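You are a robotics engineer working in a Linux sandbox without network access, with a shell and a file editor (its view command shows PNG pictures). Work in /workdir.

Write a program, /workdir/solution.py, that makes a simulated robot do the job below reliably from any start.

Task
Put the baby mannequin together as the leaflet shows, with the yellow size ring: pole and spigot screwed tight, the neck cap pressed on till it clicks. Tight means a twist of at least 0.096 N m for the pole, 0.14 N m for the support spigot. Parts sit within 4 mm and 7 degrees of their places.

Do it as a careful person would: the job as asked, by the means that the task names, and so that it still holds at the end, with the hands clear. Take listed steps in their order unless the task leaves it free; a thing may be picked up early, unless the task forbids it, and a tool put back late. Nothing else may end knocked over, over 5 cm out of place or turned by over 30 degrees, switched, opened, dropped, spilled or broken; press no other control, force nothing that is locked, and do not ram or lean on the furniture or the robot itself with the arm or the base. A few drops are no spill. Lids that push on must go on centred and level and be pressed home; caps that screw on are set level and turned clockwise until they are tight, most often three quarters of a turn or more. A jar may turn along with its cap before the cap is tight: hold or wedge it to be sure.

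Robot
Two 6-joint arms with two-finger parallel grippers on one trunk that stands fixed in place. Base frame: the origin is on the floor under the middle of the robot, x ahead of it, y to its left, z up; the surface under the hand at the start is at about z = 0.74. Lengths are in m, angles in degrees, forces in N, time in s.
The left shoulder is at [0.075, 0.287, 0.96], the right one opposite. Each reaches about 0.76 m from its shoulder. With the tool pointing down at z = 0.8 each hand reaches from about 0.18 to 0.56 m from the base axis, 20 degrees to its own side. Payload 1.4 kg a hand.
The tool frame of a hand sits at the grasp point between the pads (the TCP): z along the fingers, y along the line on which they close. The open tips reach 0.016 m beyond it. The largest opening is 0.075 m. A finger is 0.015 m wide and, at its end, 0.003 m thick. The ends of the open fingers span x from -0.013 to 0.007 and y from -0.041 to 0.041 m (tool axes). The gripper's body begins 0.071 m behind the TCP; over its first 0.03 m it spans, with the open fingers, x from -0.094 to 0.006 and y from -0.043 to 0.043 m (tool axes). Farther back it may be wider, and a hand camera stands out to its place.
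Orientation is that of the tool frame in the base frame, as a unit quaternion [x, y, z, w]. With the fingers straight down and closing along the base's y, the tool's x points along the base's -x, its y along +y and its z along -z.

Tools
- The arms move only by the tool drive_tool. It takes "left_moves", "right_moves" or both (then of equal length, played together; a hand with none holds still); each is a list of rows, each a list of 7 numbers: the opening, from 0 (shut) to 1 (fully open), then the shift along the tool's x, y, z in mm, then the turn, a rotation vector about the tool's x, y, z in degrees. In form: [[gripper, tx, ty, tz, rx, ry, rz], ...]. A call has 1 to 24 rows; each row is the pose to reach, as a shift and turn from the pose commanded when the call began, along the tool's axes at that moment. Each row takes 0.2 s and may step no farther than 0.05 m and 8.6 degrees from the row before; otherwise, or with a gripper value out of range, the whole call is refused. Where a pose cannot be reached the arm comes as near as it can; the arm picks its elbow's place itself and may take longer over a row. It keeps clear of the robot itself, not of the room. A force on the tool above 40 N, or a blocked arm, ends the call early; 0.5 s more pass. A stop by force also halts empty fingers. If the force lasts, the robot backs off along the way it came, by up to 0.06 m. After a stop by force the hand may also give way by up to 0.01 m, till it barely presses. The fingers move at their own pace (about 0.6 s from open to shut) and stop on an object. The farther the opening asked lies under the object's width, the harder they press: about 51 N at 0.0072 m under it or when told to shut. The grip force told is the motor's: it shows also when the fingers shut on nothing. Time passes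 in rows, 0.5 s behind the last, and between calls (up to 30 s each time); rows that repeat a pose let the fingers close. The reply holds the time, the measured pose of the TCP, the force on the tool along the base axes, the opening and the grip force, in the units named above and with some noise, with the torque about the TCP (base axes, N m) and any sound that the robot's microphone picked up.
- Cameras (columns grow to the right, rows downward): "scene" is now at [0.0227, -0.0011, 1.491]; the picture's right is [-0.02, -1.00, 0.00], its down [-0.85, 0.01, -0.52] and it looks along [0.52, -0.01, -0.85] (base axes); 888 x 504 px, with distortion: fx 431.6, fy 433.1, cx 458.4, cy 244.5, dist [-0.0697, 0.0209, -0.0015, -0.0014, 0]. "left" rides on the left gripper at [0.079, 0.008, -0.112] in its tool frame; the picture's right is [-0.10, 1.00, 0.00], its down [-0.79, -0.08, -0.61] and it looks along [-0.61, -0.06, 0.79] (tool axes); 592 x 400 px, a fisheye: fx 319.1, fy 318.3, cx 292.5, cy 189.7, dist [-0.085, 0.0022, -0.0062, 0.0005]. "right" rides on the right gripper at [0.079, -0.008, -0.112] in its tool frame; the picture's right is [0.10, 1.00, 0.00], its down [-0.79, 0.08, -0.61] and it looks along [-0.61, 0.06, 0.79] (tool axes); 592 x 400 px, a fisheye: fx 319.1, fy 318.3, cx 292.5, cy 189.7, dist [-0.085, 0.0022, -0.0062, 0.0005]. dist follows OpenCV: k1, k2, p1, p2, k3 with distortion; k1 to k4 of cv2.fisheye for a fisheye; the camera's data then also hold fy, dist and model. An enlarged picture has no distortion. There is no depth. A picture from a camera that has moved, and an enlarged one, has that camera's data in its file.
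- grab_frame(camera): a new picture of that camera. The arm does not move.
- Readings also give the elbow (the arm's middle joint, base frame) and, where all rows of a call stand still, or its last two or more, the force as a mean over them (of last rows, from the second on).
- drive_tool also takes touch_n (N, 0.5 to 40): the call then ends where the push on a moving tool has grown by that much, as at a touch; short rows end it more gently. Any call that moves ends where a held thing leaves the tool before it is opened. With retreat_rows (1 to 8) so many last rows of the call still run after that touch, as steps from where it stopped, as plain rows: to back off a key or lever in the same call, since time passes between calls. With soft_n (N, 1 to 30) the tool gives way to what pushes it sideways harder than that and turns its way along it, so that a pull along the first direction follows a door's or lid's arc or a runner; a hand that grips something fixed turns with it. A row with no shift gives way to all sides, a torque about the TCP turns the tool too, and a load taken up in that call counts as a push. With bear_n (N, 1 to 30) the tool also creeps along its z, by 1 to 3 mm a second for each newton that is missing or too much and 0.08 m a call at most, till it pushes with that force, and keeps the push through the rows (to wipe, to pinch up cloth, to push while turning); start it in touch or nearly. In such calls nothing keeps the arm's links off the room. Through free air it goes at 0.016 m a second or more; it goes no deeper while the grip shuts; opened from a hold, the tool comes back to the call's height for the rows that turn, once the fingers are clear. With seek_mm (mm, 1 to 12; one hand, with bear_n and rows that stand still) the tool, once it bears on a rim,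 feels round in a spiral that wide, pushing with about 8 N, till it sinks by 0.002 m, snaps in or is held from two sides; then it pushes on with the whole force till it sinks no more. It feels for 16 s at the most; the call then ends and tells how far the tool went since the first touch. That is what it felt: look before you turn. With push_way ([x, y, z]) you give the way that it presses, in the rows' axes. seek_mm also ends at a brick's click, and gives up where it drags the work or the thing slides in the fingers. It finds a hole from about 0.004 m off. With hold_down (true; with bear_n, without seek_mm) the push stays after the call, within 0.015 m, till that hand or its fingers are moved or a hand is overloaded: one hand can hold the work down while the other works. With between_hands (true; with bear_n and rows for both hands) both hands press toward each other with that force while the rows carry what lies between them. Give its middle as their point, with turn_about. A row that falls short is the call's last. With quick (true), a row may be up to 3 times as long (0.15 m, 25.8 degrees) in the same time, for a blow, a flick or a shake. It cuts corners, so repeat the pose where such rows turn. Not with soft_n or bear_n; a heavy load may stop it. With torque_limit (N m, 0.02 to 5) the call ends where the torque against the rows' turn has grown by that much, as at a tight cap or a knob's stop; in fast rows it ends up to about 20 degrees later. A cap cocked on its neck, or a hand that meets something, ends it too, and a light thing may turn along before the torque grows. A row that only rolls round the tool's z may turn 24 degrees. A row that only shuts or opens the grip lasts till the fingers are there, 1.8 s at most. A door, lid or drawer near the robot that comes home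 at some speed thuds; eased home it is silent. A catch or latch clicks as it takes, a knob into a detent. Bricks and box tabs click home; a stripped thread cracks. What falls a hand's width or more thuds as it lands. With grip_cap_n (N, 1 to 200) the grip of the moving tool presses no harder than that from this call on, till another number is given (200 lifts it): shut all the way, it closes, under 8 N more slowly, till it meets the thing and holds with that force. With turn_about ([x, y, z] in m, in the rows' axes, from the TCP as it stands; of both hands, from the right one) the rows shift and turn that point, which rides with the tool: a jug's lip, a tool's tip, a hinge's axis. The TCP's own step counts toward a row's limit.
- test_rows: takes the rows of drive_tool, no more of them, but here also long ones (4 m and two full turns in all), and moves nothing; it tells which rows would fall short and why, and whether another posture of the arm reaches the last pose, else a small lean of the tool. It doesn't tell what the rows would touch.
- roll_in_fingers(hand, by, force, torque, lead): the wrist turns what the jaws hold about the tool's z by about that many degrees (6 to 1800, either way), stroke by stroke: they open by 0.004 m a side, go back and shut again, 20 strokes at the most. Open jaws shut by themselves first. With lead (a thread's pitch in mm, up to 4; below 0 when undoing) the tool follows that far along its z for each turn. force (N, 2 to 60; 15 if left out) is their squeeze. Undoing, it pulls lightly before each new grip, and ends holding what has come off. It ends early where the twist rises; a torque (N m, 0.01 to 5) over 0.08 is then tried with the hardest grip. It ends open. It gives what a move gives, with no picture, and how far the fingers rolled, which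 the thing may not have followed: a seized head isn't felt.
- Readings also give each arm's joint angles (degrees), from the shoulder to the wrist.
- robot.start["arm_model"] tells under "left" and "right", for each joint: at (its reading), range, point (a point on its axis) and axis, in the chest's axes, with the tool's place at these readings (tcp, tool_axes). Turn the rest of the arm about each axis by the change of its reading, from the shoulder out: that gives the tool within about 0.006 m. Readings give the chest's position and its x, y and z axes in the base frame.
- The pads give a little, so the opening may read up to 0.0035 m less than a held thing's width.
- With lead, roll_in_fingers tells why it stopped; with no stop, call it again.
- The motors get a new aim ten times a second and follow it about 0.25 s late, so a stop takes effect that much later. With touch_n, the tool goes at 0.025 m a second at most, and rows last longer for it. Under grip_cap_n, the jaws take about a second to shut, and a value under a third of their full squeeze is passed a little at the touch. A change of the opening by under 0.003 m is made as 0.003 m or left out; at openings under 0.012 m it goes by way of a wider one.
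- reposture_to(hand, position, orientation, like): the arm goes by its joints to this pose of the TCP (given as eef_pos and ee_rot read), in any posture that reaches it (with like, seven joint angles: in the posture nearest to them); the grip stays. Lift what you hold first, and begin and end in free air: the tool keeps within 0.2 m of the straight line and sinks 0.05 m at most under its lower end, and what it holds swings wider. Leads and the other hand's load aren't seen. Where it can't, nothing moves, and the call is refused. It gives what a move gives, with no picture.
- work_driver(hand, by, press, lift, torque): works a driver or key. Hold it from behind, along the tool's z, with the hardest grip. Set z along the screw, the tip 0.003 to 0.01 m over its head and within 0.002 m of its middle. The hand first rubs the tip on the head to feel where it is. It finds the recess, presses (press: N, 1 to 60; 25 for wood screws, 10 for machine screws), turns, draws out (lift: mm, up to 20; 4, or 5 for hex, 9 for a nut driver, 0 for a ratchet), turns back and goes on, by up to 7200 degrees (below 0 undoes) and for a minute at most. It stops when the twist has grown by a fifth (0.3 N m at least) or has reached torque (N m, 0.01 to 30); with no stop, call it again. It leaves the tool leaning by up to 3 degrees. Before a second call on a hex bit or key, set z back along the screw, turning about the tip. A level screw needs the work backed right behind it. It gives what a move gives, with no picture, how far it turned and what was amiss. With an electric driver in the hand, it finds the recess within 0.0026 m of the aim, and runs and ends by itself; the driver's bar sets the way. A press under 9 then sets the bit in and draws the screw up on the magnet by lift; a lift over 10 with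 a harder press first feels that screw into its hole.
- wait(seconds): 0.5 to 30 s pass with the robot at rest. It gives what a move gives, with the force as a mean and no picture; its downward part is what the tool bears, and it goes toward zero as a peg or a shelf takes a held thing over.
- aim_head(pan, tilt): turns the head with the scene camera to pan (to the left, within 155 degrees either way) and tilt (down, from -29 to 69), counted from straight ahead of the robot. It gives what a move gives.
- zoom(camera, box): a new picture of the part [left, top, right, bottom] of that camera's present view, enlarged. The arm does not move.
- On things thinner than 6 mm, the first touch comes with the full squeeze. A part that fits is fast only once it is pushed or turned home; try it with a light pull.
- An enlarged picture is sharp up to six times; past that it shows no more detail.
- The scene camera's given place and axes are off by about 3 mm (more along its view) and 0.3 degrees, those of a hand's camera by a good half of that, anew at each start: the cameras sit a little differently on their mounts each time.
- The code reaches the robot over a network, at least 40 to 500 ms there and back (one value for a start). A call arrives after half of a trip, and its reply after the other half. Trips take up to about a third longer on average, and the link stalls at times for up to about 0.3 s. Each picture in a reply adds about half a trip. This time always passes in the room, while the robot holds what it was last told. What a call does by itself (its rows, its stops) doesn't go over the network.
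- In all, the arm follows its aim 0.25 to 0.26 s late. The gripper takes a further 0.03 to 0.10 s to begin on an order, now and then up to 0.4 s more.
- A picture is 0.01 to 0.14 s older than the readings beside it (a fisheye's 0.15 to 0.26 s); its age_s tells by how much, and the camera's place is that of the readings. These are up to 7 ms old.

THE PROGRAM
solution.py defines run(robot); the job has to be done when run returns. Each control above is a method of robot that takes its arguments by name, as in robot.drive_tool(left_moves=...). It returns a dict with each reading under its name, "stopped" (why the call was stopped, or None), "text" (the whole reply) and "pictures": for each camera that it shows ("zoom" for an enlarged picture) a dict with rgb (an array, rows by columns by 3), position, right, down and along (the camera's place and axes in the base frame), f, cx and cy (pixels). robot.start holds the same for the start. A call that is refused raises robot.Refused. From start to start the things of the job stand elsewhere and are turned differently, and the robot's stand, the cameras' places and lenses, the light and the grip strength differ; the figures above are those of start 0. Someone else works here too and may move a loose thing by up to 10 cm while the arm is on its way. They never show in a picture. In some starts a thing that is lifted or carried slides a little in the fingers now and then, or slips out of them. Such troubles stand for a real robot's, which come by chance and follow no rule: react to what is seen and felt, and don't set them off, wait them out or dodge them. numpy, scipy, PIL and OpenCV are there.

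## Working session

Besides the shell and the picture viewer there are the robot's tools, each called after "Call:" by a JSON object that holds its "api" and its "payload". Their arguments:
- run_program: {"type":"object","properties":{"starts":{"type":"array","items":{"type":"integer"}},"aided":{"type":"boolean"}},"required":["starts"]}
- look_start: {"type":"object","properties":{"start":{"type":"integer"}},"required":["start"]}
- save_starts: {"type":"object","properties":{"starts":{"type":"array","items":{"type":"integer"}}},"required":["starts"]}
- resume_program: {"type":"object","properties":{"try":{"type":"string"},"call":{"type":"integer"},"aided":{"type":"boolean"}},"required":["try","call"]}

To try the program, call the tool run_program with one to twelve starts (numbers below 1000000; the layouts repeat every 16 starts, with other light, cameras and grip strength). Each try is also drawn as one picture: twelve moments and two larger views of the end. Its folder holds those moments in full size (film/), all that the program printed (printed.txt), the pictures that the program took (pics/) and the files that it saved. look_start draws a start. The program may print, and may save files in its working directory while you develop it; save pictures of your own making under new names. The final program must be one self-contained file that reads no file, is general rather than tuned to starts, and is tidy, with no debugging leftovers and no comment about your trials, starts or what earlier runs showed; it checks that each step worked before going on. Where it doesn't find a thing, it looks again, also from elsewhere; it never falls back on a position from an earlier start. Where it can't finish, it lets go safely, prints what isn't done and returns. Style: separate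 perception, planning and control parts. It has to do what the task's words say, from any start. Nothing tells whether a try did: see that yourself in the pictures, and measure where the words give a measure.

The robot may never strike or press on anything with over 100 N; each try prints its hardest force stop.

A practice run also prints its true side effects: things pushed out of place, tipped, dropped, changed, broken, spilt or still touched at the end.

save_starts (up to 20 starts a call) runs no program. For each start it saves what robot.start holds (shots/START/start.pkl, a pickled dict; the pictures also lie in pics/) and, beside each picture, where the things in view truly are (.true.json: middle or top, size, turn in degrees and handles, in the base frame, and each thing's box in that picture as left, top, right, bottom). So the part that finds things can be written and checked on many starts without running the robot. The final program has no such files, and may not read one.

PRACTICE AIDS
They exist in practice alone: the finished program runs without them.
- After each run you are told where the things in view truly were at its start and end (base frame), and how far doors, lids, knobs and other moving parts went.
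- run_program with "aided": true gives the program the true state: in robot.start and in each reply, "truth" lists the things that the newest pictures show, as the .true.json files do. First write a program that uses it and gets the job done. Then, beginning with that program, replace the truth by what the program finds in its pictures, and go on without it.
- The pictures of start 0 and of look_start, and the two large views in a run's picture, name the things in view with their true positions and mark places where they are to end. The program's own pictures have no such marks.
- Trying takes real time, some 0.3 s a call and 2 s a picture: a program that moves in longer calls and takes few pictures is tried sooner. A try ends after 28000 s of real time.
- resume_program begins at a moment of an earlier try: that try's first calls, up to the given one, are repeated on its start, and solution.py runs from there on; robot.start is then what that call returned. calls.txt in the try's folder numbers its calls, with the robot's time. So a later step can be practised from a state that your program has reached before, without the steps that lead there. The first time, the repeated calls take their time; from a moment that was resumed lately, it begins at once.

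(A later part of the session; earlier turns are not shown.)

View /tmp/a.png

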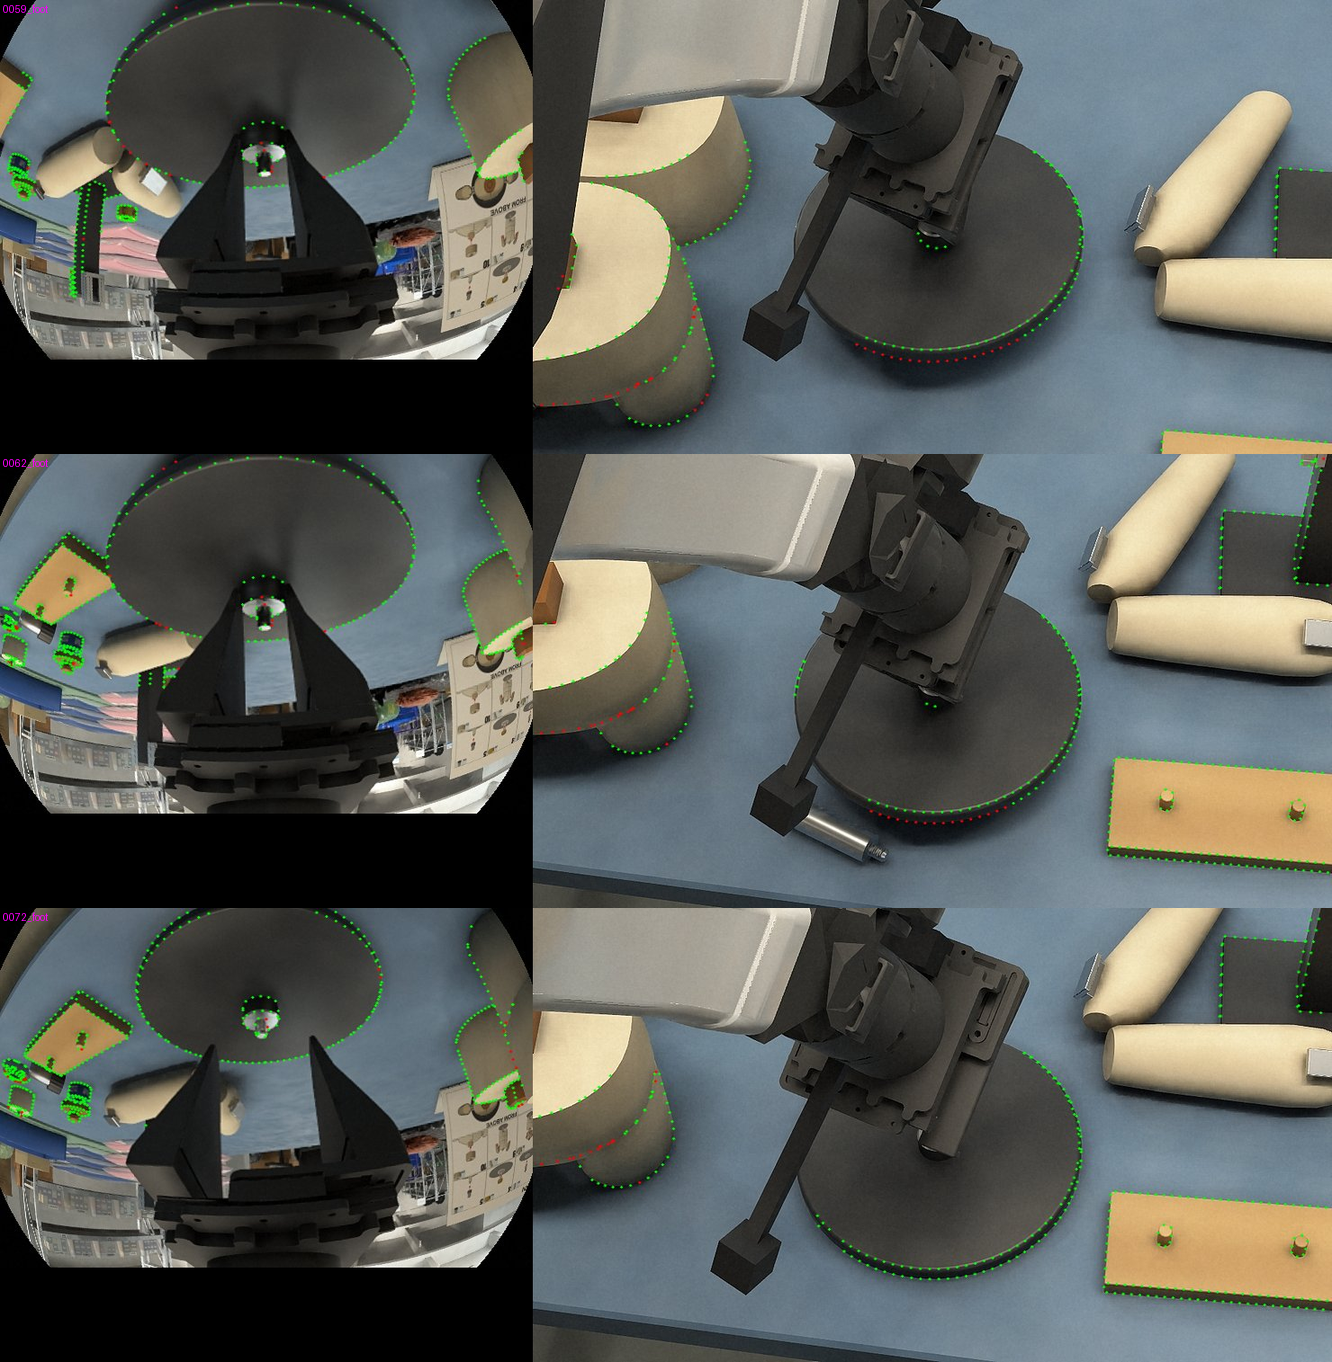

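```bash
cd /workdir; wc -l src/*.py; cat dev/build.sh
```

```text
   114 src/00_head.py
   115 src/10_shapes.py
    85 src/15_parts.py
    27 src/16_rests.py
   317 src/20_fit.py
    93 src/40_kin.py
   206 src/45_hand.py
   253 src/46_find.py
   278 src/47_cell.py
   177 src/50_room.py
   101 src/52_grasps.py
    44 src/53_joints.py
   506 src/55_plans.py
   196 src/60_motion.py
   189 src/65_insert.py
   287 src/70_skills.py
   180 src/80_job.py
  3168 total
#!/bin/bash
# dev/build.sh [experiment.py]: solution.py = src + harness (+ experiment);  dev/build.sh final: src without the dev lines
cd /workdir
if [ "$1" = final ]; then cat src/*.py | grep -v -E '^\s*(note|report|mark|heard|gaps|planned|stage)\(' > solution.py
else cat src/*.py dev/harness.py $1 > solution.py; fi
python -c "import ast;ast.parse(open('solution.py').read())"
```

```bash
cd /workdir; cat src/55_plans.py
```

```text
# ======================================================================================
# Planning: which hand takes a part, how, and by which stops and hand-overs
# ======================================================================================

def stations(tools, rise=0.04):
    """The poses that a hand passes at a place: at the grasp, backed off, and raised."""
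    backed = [tools @ shift(UP * -back) for back in Grasps.BACKS]
    return np.stack(backed + [shift(UP * rise) @ tools], -3)


class Site:
    """A place of a part, and what it costs each hand to hold the part there by each grasp."""

    def __init__(self, rooms, grasps, T, rise=0.04, extra=0.0):
        self.rooms, self.grasps, self.T, self.rise = rooms, grasps, T, rise
        lies = len(grasps.spins) > 2 and abs(T[2, 2]) < 0.9
        self.spins = turn(UP * np.arctan2(T[2, 1], T[2, 0]) * lies) @ grasps.spins
        self.tools = T @ self.spins @ grasps.T[:, None]
        self.costs = np.full((2, *self.tools.shape[:2]), np.inf)
        self.checked = np.zeros(self.costs.shape[:2], bool)
        up = self.tools[..., 2, :]
        fingers = up[..., :3] @ FINGER_BALLS[:, :3].T - FINGER_BALLS[:, 3] - up[..., 1:2] * FINGER_BALLS[:, 1]
        fingers -= np.abs(up[..., 1:2]) * (grasps.opening[:, None, None] / 2 + FINGER_BALLS[:, 1])
        palm = (up[..., :3] @ PALM_BALLS[:, :3].T - PALM_BALLS[:, 3]).min(-1) + up[..., 3] - TABLE_Z
        clear = (fingers.min(-1) + up[..., 3] > TABLE_Z + 0.5 * MM) & (palm > 3 * MM)
        for costs, room in zip(self.costs, rooms):
            actual = room.hand.rough(stations(self.tools[clear], rise))
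            margin = room.hand.margin(actual).min(-1)
            strain = 4 * np.exp(-margin / (6 * DEG)) + 6 * np.exp(-margin / (1.5 * DEG))
            strain += 4 * np.exp(-palm[clear] / (6 * MM)) + 0.1 * actual[:, 0, 5] ** 2
            costs[clear] = np.where(margin > 2 * DEG, strain, np.inf)
        self.costs += (grasps.cost / 2 + extra)[:, None]

    def check(self, h, g):
        """Adds the cost of coming near other things."""
        usable, room = np.isfinite(self.costs[h, g]), self.rooms[h]
        actual = room.hand.rough(stations(self.tools[g, usable], self.rise))
        gaps = room.gaps(actual, tool_balls(self.grasps.opening[g]))[1].min(-1)
        self.costs[h, g, usable] += np.where(gaps > 1.5 * MM, 4 * np.exp(-gaps.clip(0) / (4 * MM)), np.inf)
        self.checked[h, g] = True

    def least(self):
        """The cost of the best way to hold the part here."""
        while True:
            h, g, _ = np.unravel_index(self.costs.argmin(), self.costs.shape)
            if self.checked[h, g] or np.isinf(self.costs.min()):
                return self.costs.min()
            self.check(h, g)

    def shun(self, h, T, cost):
        """Makes the tool poses near this one dearer."""
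        near = norm(self.tools[..., :3, 3] - T[:3, 3]) < 0.02
        self.costs[h] += np.where(near & ((self.tools[..., :3, :3] * T[:3, :3]).sum((-1, -2)) > 2.9), cost, 0)

    def only(self, h):
        """The part is in this hand already, by the last of the grasps."""
        self.costs[:], self.checked[:] = np.inf, True
        self.costs[h, -1, 0], self.spins = 0, [np.eye(4)]

    def spin(self, h, g):
        return self.spins[self.costs[h, g].argmin()]


class Hold:
    """A hand and its grasp: the tool's pose in the part's frame."""

    def __init__(self, hand, T, width):
        self.hand, self.T, self.width = hand, T, width
        self.span, self.shut = width, T


class Makeshift(Hold):
    """The best grasp for a part that lies awkwardly; the part may turn a little as the fingers shut on it."""

    def __init__(self, room, body, tried):
        self.hand, self.room, self.body, self.cost = room.hand, room, body, np.inf
        self.tried = np.array([inv(body.world()) @ T for T in tried]).reshape(-1, 4, 4)
        self.own = Room(room.hand, room.table, [body])
        self.points, faces = body.shape.surface(1500)
        self.normals = body.shape.normals[faces]
        random, grasps = np.random.default_rng(len(tried)), GRASPS[body.name]
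        tools = (grasps.spins @ grasps.T[:, None]).reshape(-1, 4, 4)
        for size, count in ((1, 100000), (0.5, 4000), (0.3, 2500), (0.2, 1500), (0.12, 1500), (0.08, 1000)):
            turns = Rotation.from_rotvec(random.normal(0, 14 * DEG * size, (count, 3))).as_matrix()
            tools = random.choice(tools, count) @ poses(turns, random.normal(0, 6 * MM * size, (count, 3)))
            tools = self.sift(tools)[:1500]
            if not len(tools) or self.cost < 0.7:
                break
            tools = self.choose(tools)

    def postures(self, tools):
        return self.hand.rough(stations(self.body.world() @ tools))

    def margins(self, tools):
        return self.hand.margin(self.postures(tools)).min(1)

    def sift(self, tools):
        """Those poses that are within reach, and at which the arm and the palm are about clear."""
        tools = tools[self.hand.margin(self.hand.rough(self.body.world() @ tools)) > 0]
        tools = tools[self.margins(tools) > 0][:20000]
        return tools[self.room.gap(self.hand.rough(self.body.world() @ tools), PALM_BALLS) > -2 * MM]

    def contacts(self, tools):
        """Where each finger first meets the part, the normal there, and how far in from the finger's rim that is."""
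        local = (self.points - tools[:, None, :3, 3]).astype(np.float32) @ tools[:, :3, :3].astype(np.float32)
        x, y, z = np.moveaxis(local, -1, 0)
        heights, low, high = FINGER[:, :3].T * MM
        inside = np.min([x - np.interp(z, heights, low), np.interp(z, heights, high) - x, heights[-1] - z], 0)
        first = np.stack([np.where(inside > 0, side * y + 0.08 * inside, -1).argmax(1) for side in (1, -1)], 1)
        rows = np.arange(len(tools))[:, None]
        return local[rows, first], self.normals[first] @ tools[:, :3, :3], inside[rows, first]

    def choose(self, tools):
        """Takes the best of these tool poses if it will do, and gives the most promising ones."""
        points, normals, _ = self.contacts(tools)
        span, across = (points[:, 0] - points[:, 1])[:, 1], unit(normals[:, 0] - normals[:, 1])
        tools = tools @ poses(np.eye(3), EY * points.mean(1))
        turns, middles = Rotation.from_rotvec(np.cross(EY, across)).as_matrix(), points.mean(1) * (1, 0, 1)
        shut = tools @ poses(turns, middles - np.einsum("kij,kj->ki", turns, middles))
        points, normals, inside = self.contacts(shut)
        flaws = np.c_[norm(across - EY) / (25 * DEG), norm(normals - [EY, -EY]).max(1) / (17 * DEG),
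                      2 - inside.min(1) / (3 * MM), (span + Grasps.SPARE - OPEN) / (3 * MM) + 1,
                      norm((points[:, 0] - points[:, 1]) * (1, 0, 1)) / (10 * MM),
                      norm(points.mean(1)) / (22 * MM), 1.4 - self.margins(tools) / (5 * DEG)].clip(0)
        best = np.argsort((flaws ** 2).sum(1))[:400]
        flaws = np.c_[flaws[best], self.crowding(tools[best], span[best])]
        costs = (flaws ** 2).sum(1) + 10 * (flaws - 1).clip(0).sum(1)
        costs += (np.abs(tools[best, None] - self.tried).max((2, 3)) < 0.15).sum(1)
        sound = np.where(flaws.max(1) < 1, costs, np.inf)
        if sound.min() < self.cost:
            k, self.cost = best[sound.argmin()], sound.min()
            self.T, self.shut, self.span = tools[k], shut[k], span[k]
            self.width = (points[k, 0] - points[k, 1])[1]
            mark(self, flaws[sound.argmin()])
        mark(self.room, flaws[costs.argmin()], len(tools))
        return tools[best[np.argsort(costs)[:40]]]

    def crowding(self, tools, spans):
        """How near the open fingers come to the table, the things and the part itself; 1 is too near."""
        openings, gaps = np.ceil((spans + Grasps.SPARE) / (3 * MM)) * 3 * MM, np.zeros((len(tools), 3))
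        for opening in np.unique(openings):
            actual, balls = np.nan_to_num(self.postures(tools[openings == opening])), tool_balls(opening)
            found = [*self.room.gaps(actual, balls), self.own.gaps(actual[:, :-1], balls)[1]]
            gaps[openings == opening] = np.transpose([gap.min(1) for gap in found])
        return (1 - (gaps / MM - (0.5, 2, 1)) / 5).clip(0)


class Plan:
    """The holds by which a part gets to the goal: one of the poses asked for, or else a stop on the table."""

    def __init__(self, cost=np.inf, holds=(), goal=None, final=False):
        self.cost, self.holds, self.goal, self.final = cost, holds, goal, final


class Nudge:
    """The best pose from which shut fingers, their tips at a given point, shove a part by so much."""
    WAY = np.linspace(0, 1, 6)
    ANGLES = np.mgrid[-60:61:15, 10:71:7.5, -110:111:22].reshape(3, -1) * DEG
    TIP = UP * 0.015

    def __init__(self, room, body, move, tip):
        self.hand, self.worth = hand, _ = room.hand, -np.inf
        self.on_top = norm((tip - body.middle())[:2]) < MM
        self.move = move + unit(move) * 6 * MM
        tools = poses(leaning(*self.ANGLES[:2]) @ rotations(UP, self.ANGLES[2]), tip) @ shift(-self.TIP)
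        stations = [tools @ shift(UP * -Grasps.BACKS[-1])] + [shift(self.move * t) @ tools for t in self.WAY]
        actual = hand.rough(np.stack(stations, 1))
        margin = hand.margin(actual).min(1)
        usable = np.flatnonzero(margin > 2 * DEG)
        if not self.on_top:
            own = Room(hand, room.table, [body]).gaps(actual[usable, :2], tool_balls(0))[1]
            usable = usable[(own.min(1) > 3 * MM) & (own[:, 1] < 9 * MM)]
        low, gaps = (a.min(1) for a in room.gaps(actual[usable], tool_balls(0)))
        worth = np.minimum(gaps / (6 * MM), margin[usable] / (5 * DEG)).clip(0, 3) - 2 * self.ANGLES[1, usable]
        worth[np.minimum(gaps, low + MM) < 3 * MM] = -np.inf
        if len(usable):
            self.worth, self.tool = worth.max() + self.on_top, tools[usable[worth.argmax()]]

    @staticmethod
    def tips(body, move):
        """Where the tips may begin: in a ring's hole, or behind the part."""
        points, way, middle = apply(body.world(), cloud(body.shape)), unit(move), body.middle()
        if body.name in RINGS:
            return [np.r_[middle[:2], points[:, 2].max() - 2 * MM]]
        behind = ((middle - points) @ way)[np.abs((points - middle) @ np.cross(UP, way)) < 8 * MM].max()
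        return [middle - way * (behind + more * MM) - UP * 3 * MM for more in (9, 16, 26)]


def tools_gap(A, B, opening):
    """The gap between two tools at these poses, the second also on its way there."""
    tool = tool_balls(opening)
    first, second = apply(A, tool[:, :3]), apply(B, tool[:, :3] - Grasps.BACKS[:, None, None] * UP)
    return (norm(first[:, None, None] - second) - tool[:, 3, None, None] - tool[:, 3]).min()


class Planner:
    STOP_COST, HARD = 3.5, 5.0

    def __init__(self, cell):
        self.cell = cell
        self.tried = []
        random = np.random.default_rng(0)
        self.in_air = poses(Rotation.random(12000, random).as_matrix(),
                            random.uniform((0.33, -0.4, 0.86), (0.55, 0.4, 1.15), (12000, 3)))

    def room(self, hand, without=(), extra=(), alone=False):
        """The obstacles for a hand; alone leaves out the other arm."""
        other = self.cell.other(hand)
        bodies = [b for b in self.cell.things if hand.tool not in b.chain() and b not in without] + list(extra)
        centres, radii = other.balls(other.actual(), tool_balls(other.width))
        return Room(hand, self.cell.table, bodies, None if alone else np.c_[centres, radii])

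    def rooms(self, without=(), extra=()):
        return [self.room(hand, without, extra, True) for hand in self.cell.hands]

    def site(self, rooms, grasps, T, *more):
        site = Site(rooms, grasps, T, *more)
        for hand, tool in self.tried:
            site.shun(self.cell.hands.index(hand), tool, 1.5)
        return site

    def free_places(self, body, count=6, away=None):
        """Poses in which a part can rest on the table, near both hands and with room round it."""
        table, foot = self.cell.table, self.cell.named("foot")[0]
        spare = table.spare([b for b in self.cell.things if b is not body and not self.cell.holder_of(b)])
        spots = np.mgrid[0.34:0.64:0.01, -0.5:0.5:0.01, 0:1].reshape(3, -1).T
        plain = body.name not in LYING + tuple(SYMMETRY)
        rests = (spins(1 if plain else 12)[:, None] @ np.array(RESTS[body.name][::2])).reshape(-1, 4, 4)
        rims = [apply(T, cloud(body.shape, body.shape.radius / 3)) for T in rests]
        room = np.array([spare[table.index(spots[:, None] + rim)].min(1) for rim in rims])
        worth = room.max(0).clip(0, 0.06) + room.mean(0).clip(0, 0.06) - 0.25 * norm(spots - (0.43, 0, 0))
        worth[(room.max(0) < 0.012) | (table.inside[table.index(spots)] < 0.05)] = -np.inf
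        worth -= 0.03 * (norm((spots - foot.middle())[:, :2]) < 0.13 + body.shape.radius)
        if away is not None:
            worth[norm((spots - away)[:, :2]) < 0.12 + body.shape.radius] = -np.inf
        places = []
        for _ in range(count):
            i = worth.argmax()
            if np.isfinite(worth[i]):
                places += list(shift(spots[i] + MM * UP) @ rests[room[:, i] > max(0.01, 0.5 * room[:, i].max())])
                worth[norm(spots - spots[i]) < 0.09] = -np.inf
        return places

    def landing_place(self, hand):
        """A pose on the table where a hand can leave its load: at rest, or else as it hangs."""
        body, table, room = hand.load, self.cell.table, self.room(hand)
        plan = self.plan(body, self.free_places(body), stops=False)
        if len(plan.holds) == 1:
            return plan.goal
        spots = np.mgrid[0.33:0.64:0.01, -0.55:0.55:0.01, 0:1].reshape(3, -1).T
        spare = table.spare([b for b in self.cell.things if b is not body])[table.index(spots)]
        lowest = min(body.lowest(), (apply(hand.tool.T, tool_balls(OPEN)[:, :3])[:, 2] - tool_balls(OPEN)[:, 3]).min())
        moves = poses(np.eye(3), spots - body.middle() * (1, 1, 0) + UP * (TABLE_Z - lowest))
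        actual = hand.rough(moves @ hand.tool.T)
        usable = np.flatnonzero(hand.margin(actual) > 3 * DEG)
        if not len(usable):
            raise Trouble(f"found no place for the {body.name}")
        worth = np.minimum(spare[usable] - body.shape.radius, room.gaps(actual[usable], tool_balls(OPEN))[1])
        return moves[usable[worth.argmax()]] @ body.world()

    def foot_place(self, foot):
        """A pose of the foot where the hands can work much better on it than now, if there is one."""
        table, here = self.cell.table, foot.world()[:3, 3]
        spots = here + np.mgrid[-0.2:0.1:0.005, -0.2:0.2:0.005, 0:1].reshape(3, -1).T
        spare = table.spare([b for b in self.cell.things if b is not foot])[table.index(spots)] - foot.shape.radius
        near, far = np.sort([norm((spots - hand.base()[:3, 3])[:, :2]) for hand in self.cell.hands], 0)
        worth = spare.clip(0, 0.03) - 2 * (near - 0.43).clip(0) - 0.4 * (far - 0.45).clip(0) - 0.04 * norm(spots - here)
        best = np.where(spare > 0.007, worth, -np.inf).argmax()
        if spare[best] > 0.007 and worth[best] > worth[norm(spots - here).argmin()] + 0.02:
            return shift(spots[best] - here + MM * UP) @ foot.world()
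        return None

    def plan(self, body, goals, rise=0.04, stops=True):
        """The cheapest way to bring a part to one of the goal poses, as far as its first stop."""
        rooms, grasps, hand = self.rooms([body]), GRASPS[body.name], self.cell.holder_of(body)
        if hand:
            grasps = grasps.including(inv(body.T), hand.width + 2 * MM)
        source = self.site(rooms, grasps, body.world())
        if hand:
            source.only(self.cell.hands.index(hand))
        if np.isinf(source.least()) or not len(goals):
            return Plan()
        limb = body.name == "arm"
        unsteady = grasps.cost / 2 + (grasps.cost / 2) ** 3 + np.abs(grasps.T[:, 2, 3] + 0.01) / 0.025 * limb
        ends = [self.site(rooms, grasps, T, rise, unsteady * stops) for T in goals]
        plan = self.chain(source, [], ends, limb and stops)
        if stops and plan.cost > self.STOP_COST + (7 if limb else 1.5):
            places = self.free_places(body, 2 if limb else 6)
            plan = self.chain(source, [self.site(rooms, grasps, T) for T in places], ends, limb)
        return plan

    def chain(self, source, stops, ends, may_pass):
        """Searches a graph of sites and holds; clearance is checked only where the best chain passes."""
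        sites, grasps, hands = [source, *stops, *ends], source.grasps, self.cell.hands
        reached = np.array([np.isfinite(site.costs).any(-1) for site in sites])
        h, g = np.nonzero(reached[0] | reached[-len(ends):].any(0))
        n, held = len(sites), grasps.T[g]
        graph = np.full((n + len(g), n + len(g)), np.inf)
        if may_pass:
            facing = held[:, :3, 2] @ held[:, :3, 2].T
            fit = (cdist(held[:, :3, 3], held[:, :3, 3]) > 0.045) & (facing < 0.1) & (h[:, None] != h)
            graph[n:, n:] = np.where(fit, self.STOP_COST + facing + grasps.cost[g, None] + grasps.cost[g], np.inf)

        def enter(s):
            costs = sites[s].costs[h, g].min(-1) + 1e-3
            graph[n:, s] = costs + self.STOP_COST * (s <= len(stops))
            graph[s, n:] = costs if s <= len(stops) else np.inf

        def sound(s, node):
            way = h[node - n], g[node - n]
            if sites[s].checked[way]:
                return True
            sites[s].check(*way)
            enter(s)
            return False

        def passable(a, b):
            first, second = (Hold(hands[h[k - n]], held[k - n], 0) for k in (a, b))
            if tools_gap(first.T, second.T, OPEN) > 0.012 and self.meeting(first, second, source.rooms) is not None:
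                return True
            alike = [(np.abs(held - hold.T).max((1, 2)) < 0.05) & (h == h[k - n]) for hold, k in ((first, a), (second, b))]
            graph[n:, n:][np.ix_(*alike)] += 0.5
            graph[a, b] = np.inf
            return False

        for s in range(n):
            enter(s)
        for _ in range(1500):
            totals, before = dijkstra(graph, indices=0, return_predecessors=True)
            path = [n - len(ends) + totals[n - len(ends):n].argmin()]
            if not np.isfinite(totals[path[0]]):
                break
            while path[0]:
                path.insert(0, before[path[0]])
            steps = list(zip(path, path[1:]))
            if (all([sound(*sorted(step)) for step in steps if min(step) < n])
                    and all(passable(*step) for step in steps if min(step) >= n)):
                ways = [(h[k - n], g[k - n]) for k in itertools.takewhile(lambda k: k >= n, path[1:])]
                site, spin = sites[path[len(ways) + 1]], source.spin(*ways[0])
                holds = [Hold(hands[i], spin @ grasps.T[k], grasps.width[k]) for i, k in ways]
                return Plan(totals[path[-1]], holds, site.T @ site.spin(*ways[-1]) @ inv(spin), site in ends)
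        return Plan()

    def meeting(self, first, second, rooms):
        """A pose of a part in free air where it can pass from one hold to the other, if there is one."""
        tools = [(hold.hand, hold.T @ shift(UP * -back)) for back in (0, 0.06) for hold in (first, second)]
        places, margins = self.in_air, np.full(len(self.in_air), np.inf)
        for hand, T in tools:
            margins = np.minimum(margins, hand.margin(hand.rough(places @ T)))
            places, margins = places[margins > 5 * DEG], margins[margins > 5 * DEG]
        if not len(places):
            return None
        postures = [(hand, hand.rough(places @ T)) for hand, T in tools]
        gaps = np.min([rooms[self.cell.hands.index(hand)].gap(q, PALM_BALLS) for hand, q in postures], 0)
        (a, r), (b, s) = (hand.balls(q, PALM_BALLS) for hand, q in postures[:2])
        gaps = np.minimum(gaps, (norm(a[:, :, None] - b[:, None]) - r[:, None] - s).min((1, 2)))
        body = np.min([room.tree.query(places[:, :3, 3])[0] for room in rooms], 0) - 0.11
        worth = np.min([gaps / 0.04, body / 0.02, margins / (20 * DEG)], 0)
        best = (worth - (places[:, 2, 3] - TABLE_Z)).argmax()
        return places[best] if worth[best] > 0.35 else None

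    def effort(self, body, rooms, T=None):
        """What it costs to take a part where it lies, or in another pose."""
        return self.site(rooms, GRASPS[body.name], body.world() if T is None else T).least()

    def later_rooms(self, body):
        """The obstacles as they will be when it is this part's turn."""
        ghosts, hosts = [], {b.name: b for b in self.cell.things if b.parent or b.name == "foot"}
        earlier = [name for name in ORDER[:ORDER.index(body.name)] if name not in hosts and name != "arm"]
        for name in earlier:
            hosts[name] = Body(name, SHAPES[name], seats(name, hosts[JOINTS[name].host])[0])
            ghosts.append(hosts[name])
        return self.rooms([body] + [b for b in self.cell.things if b.name in earlier], ghosts)

    def hindrance(self, body):
        """A loose part that has to be moved before this one can be taken, if there is one."""
        near = [b for b in self.cell.things if b.name in JOINTS and b.parent is None and b is not body
                and norm(b.middle() - body.middle()) < 0.2 + b.shape.radius]
        near.sort(key=lambda b: norm(b.middle() - body.middle()))
        eye = body.middle() + 3 * UP
        owners = first_hit(eye, unit(apply(body.world(), sample_of(body.shape)[0]) - eye), [body] + near)[2]
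        covered = np.bincount(owners[owners > 0] - 1, minlength=len(near)) / len(owners)
        if covered.max(initial=0) > 0.12:
            return near[covered.argmax()]
        now = self.effort(body, self.rooms([body]))
        tests = [lambda group: self.effort(body, self.rooms([body, *group])) < now - 2] * bool(now > self.HARD)
        tests += [functools.partial(find, body) for find in self.last_resorts(body) if np.isinf(now)]
        for helps in tests:
            if helps([]):
                break
            if near and helps(near):
                groups = [[b] for b in near] + list(itertools.combinations(near, 2)) + [near]
                return next(group[0] for group in groups if helps(group))
        return None

    def last_resorts(self, body):
        """The ways to deal with a part that none of its usual grasps can take, the safer one first."""
        return (self.nudge, self.makeshift) if body.name in RINGS else (self.makeshift, self.nudge)

    def makeshift(self, body, without=()):
        holds = [Makeshift(room, body, [T for hand, T in self.tried if hand is room.hand])
                 for room in self.rooms([body, *without])]
        return min([hold for hold in holds if np.isfinite(hold.cost)], key=lambda hold: hold.cost, default=None)

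    def nudge(self, body, without=()):
        """For a part that no hand can take: how shut fingers can shove it to where one can."""
        table, rooms, T = self.cell.table, self.rooms([body, *without]), body.world()
        spare = table.spare([b for b in self.cell.things if b not in (body, *without)])
        points = apply(T, sample_of(body.shape)[0])
        points = points[spare[table.index(points)] > 6 * MM]
        moves = [heading(a * DEG) * length for a in range(60, 301, 15) for length in (0.04, 0.07, 0.1)]
        moves = [m for m in moves if spare[table.index(points + m * Nudge.WAY[:, None, None])].min(initial=1) > 0]
        costs = np.array([self.effort(body, rooms, shift(m) @ T) + 15 * norm(m) for m in moves])
        for i in np.argsort(costs)[:np.isfinite(costs).sum()]:
            best = max((Nudge(room, body, moves[i], tip) for room in rooms for tip in Nudge.tips(body, moves[i])),
                       key=lambda nudge: nudge.worth)
            if np.isfinite(best.worth):
                return best
        return None

    def lift(self, body):
        """How far a part has to go straight up if it is on its host; else nothing."""
        joint = JOINTS.get(body.name)
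        hosts = self.cell.mounted(joint.host) if joint else []
        gaps = [(body.world() - T)[:3, 3] for host in hosts for T in seats(body.name, host)]
        return max([joint.rise - gap[2] for gap in gaps if norm(gap[:2]) < 0.012 and gap[2] > -0.015] + [0])

    def next_part(self, name):
        """The part of this name that goes on next, and the poses in which it is home."""
        cell, joint = self.cell, JOINTS[name]
        done = cell.mounted(name)
        bodies = [b for b in cell.named(name) if b not in done]
        goals = [T for T in seats(name, cell.mounted(joint.host)[0])
                 if all(norm((T - b.world())[:3, 3]) > 0.02 for b in done)]
        if not bodies:
            raise Trouble(f"the {name} is not to be seen")
        if len(goals) == 1 and len(bodies) == 1:
            return bodies[0], goals
        costs = np.array([[min(self.plan(b, [T], joint.rise).cost, 40) for T in goals] for b in bodies])
        others = costs[::-1, ::-1] if costs.shape == (2, 2) else 0
        note("  pairings", costs.tolist())
        i, k = np.unravel_index((1.1 * costs + others).argmin(), costs.shape)
        return bodies[i], [goals[k]]

    def vantage(self, spots, views):
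        """The hand and posture from which a hand's camera sees these spots best, and from a new side."""
        random, offers = np.random.default_rng(len(views)), []
        spots, eyes = random.permutation(spots)[:150], np.array([view.eye() for view in views])
        before = unit(spots[:, None] - eyes)
        shown = np.stack([view.shows(view.project(spots)) & self.in_sight(view.eye(), spots) for view in views], 1)
        for room in [self.room(hand) for hand in self.cell.hands]:
            azimuth, tilt, roll, *place = random.uniform((-1.5, -0.9, -2, 0.3, -0.7, 0.88),
                                                         (1.5, 0.9, 2, 0.75, 0.7, 1.15), (8000, 6)).T
            tools = poses(leaning(azimuth, tilt) @ rotations(UP, roll), np.transpose(place))
            tools = tools[room.hand.margin(room.hand.rough(tools)) > 6 * DEG]
            cameras, actual = tools @ room.hand.mount, room.hand.rough(tools)
            rays = spots - cameras[:, None, :3, 3]
            local = unit(rays) @ cameras[:, :3, :3]
            ahead = (local[..., 2] > 0.75) & (local[..., 1] > -0.45) & (local[..., 1] < 0.05)
            novelty = 1 - (np.einsum("csk,svk->csv", unit(rays), before) * shown).max(-1).clip(0.8, 1)
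            worth = ahead * (novelty + 0.01) / np.maximum(norm(rays), 0.25) ** 2
            best = np.argsort(-worth.sum(1))[:150]
            for i in best[room.gap(actual[best], tool_balls(OPEN)) > 0.035][:60:2]:
                offers.append((worth[i] @ self.in_sight(cameras[i, :3, 3], spots), room.hand, actual[i]))
        if not offers:
            raise Trouble("found no place to look from")
        return max(offers, key=lambda offer: offer[0])[1:]

    def in_sight(self, eye, spots):
        return first_hit(eye, unit(spots - eye), self.cell.things)[0] > norm(spots - eye)

    def feasible(self, hold, body):
        """Tells whether a hand can still reach in for a hold."""
        room, actual = self.room(hold.hand, [body], alone=True), hold.hand.rough(stations(body.world() @ hold.T))
        return (hold.hand.margin(actual).min() > 0
                and room.gaps(actual, tool_balls(hold.span + Grasps.SPARE))[1].min() > -MM)

    def opening(self, hold, body):
        """The opening that leaves the fingers the most room on both of their sides."""
        room, tool = self.room(hold.hand, [body], alone=True), body.world() @ hold.T
        actual = hold.hand.rough(np.array([tool @ shift(UP * -back) for back in Grasps.BACKS]))
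        actual = np.where(np.isfinite(actual), actual, hold.hand.actual())

        def worth(opening):
            table, things = room.gaps(actual, tool_balls(opening))
            return min(table.min() + 5 * MM, things.min(), (opening - hold.span) / 2) + opening / 100

        return max(np.minimum(hold.span + np.array([10, 14, 18, 24]) * MM, OPEN), key=worth)

    def strokes(self, body, point):
        """The hand and the first and last azimuth of the widest turn about an upright axis."""
        best = (0, None, 0, 0)
        for room in self.rooms(body.chain()):
            hand, radial = room.hand, point - room.hand.base()[:3, 3]
            azimuths = np.arctan2(radial[1], radial[0]) + np.arange(-120, 121, 5) * DEG
            actual = hand.rough(poses(leaning(azimuths, 0 * azimuths), point + UP * [[[0]], [[0.025]]]))
            margin = hand.margin(actual).min(0)
            usable = margin > 4 * DEG
            usable[usable] = room.gaps(actual[0, usable], tool_balls(0.042))[1] > 8 * MM
            for a, b in np.flatnonzero(np.diff(np.r_[0, usable, 0])).reshape(-1, 2):
                worth = (b - a) + np.median(margin[a:b]) / DEG / 4
                best = max(best, (worth, hand, azimuths[b - 1], azimuths[a]), key=lambda offer: offer[0])
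        if best[2] - best[3] < 40 * DEG:
            raise Trouble(f"no hand can turn the {body.name}")
        return best[1:]
```

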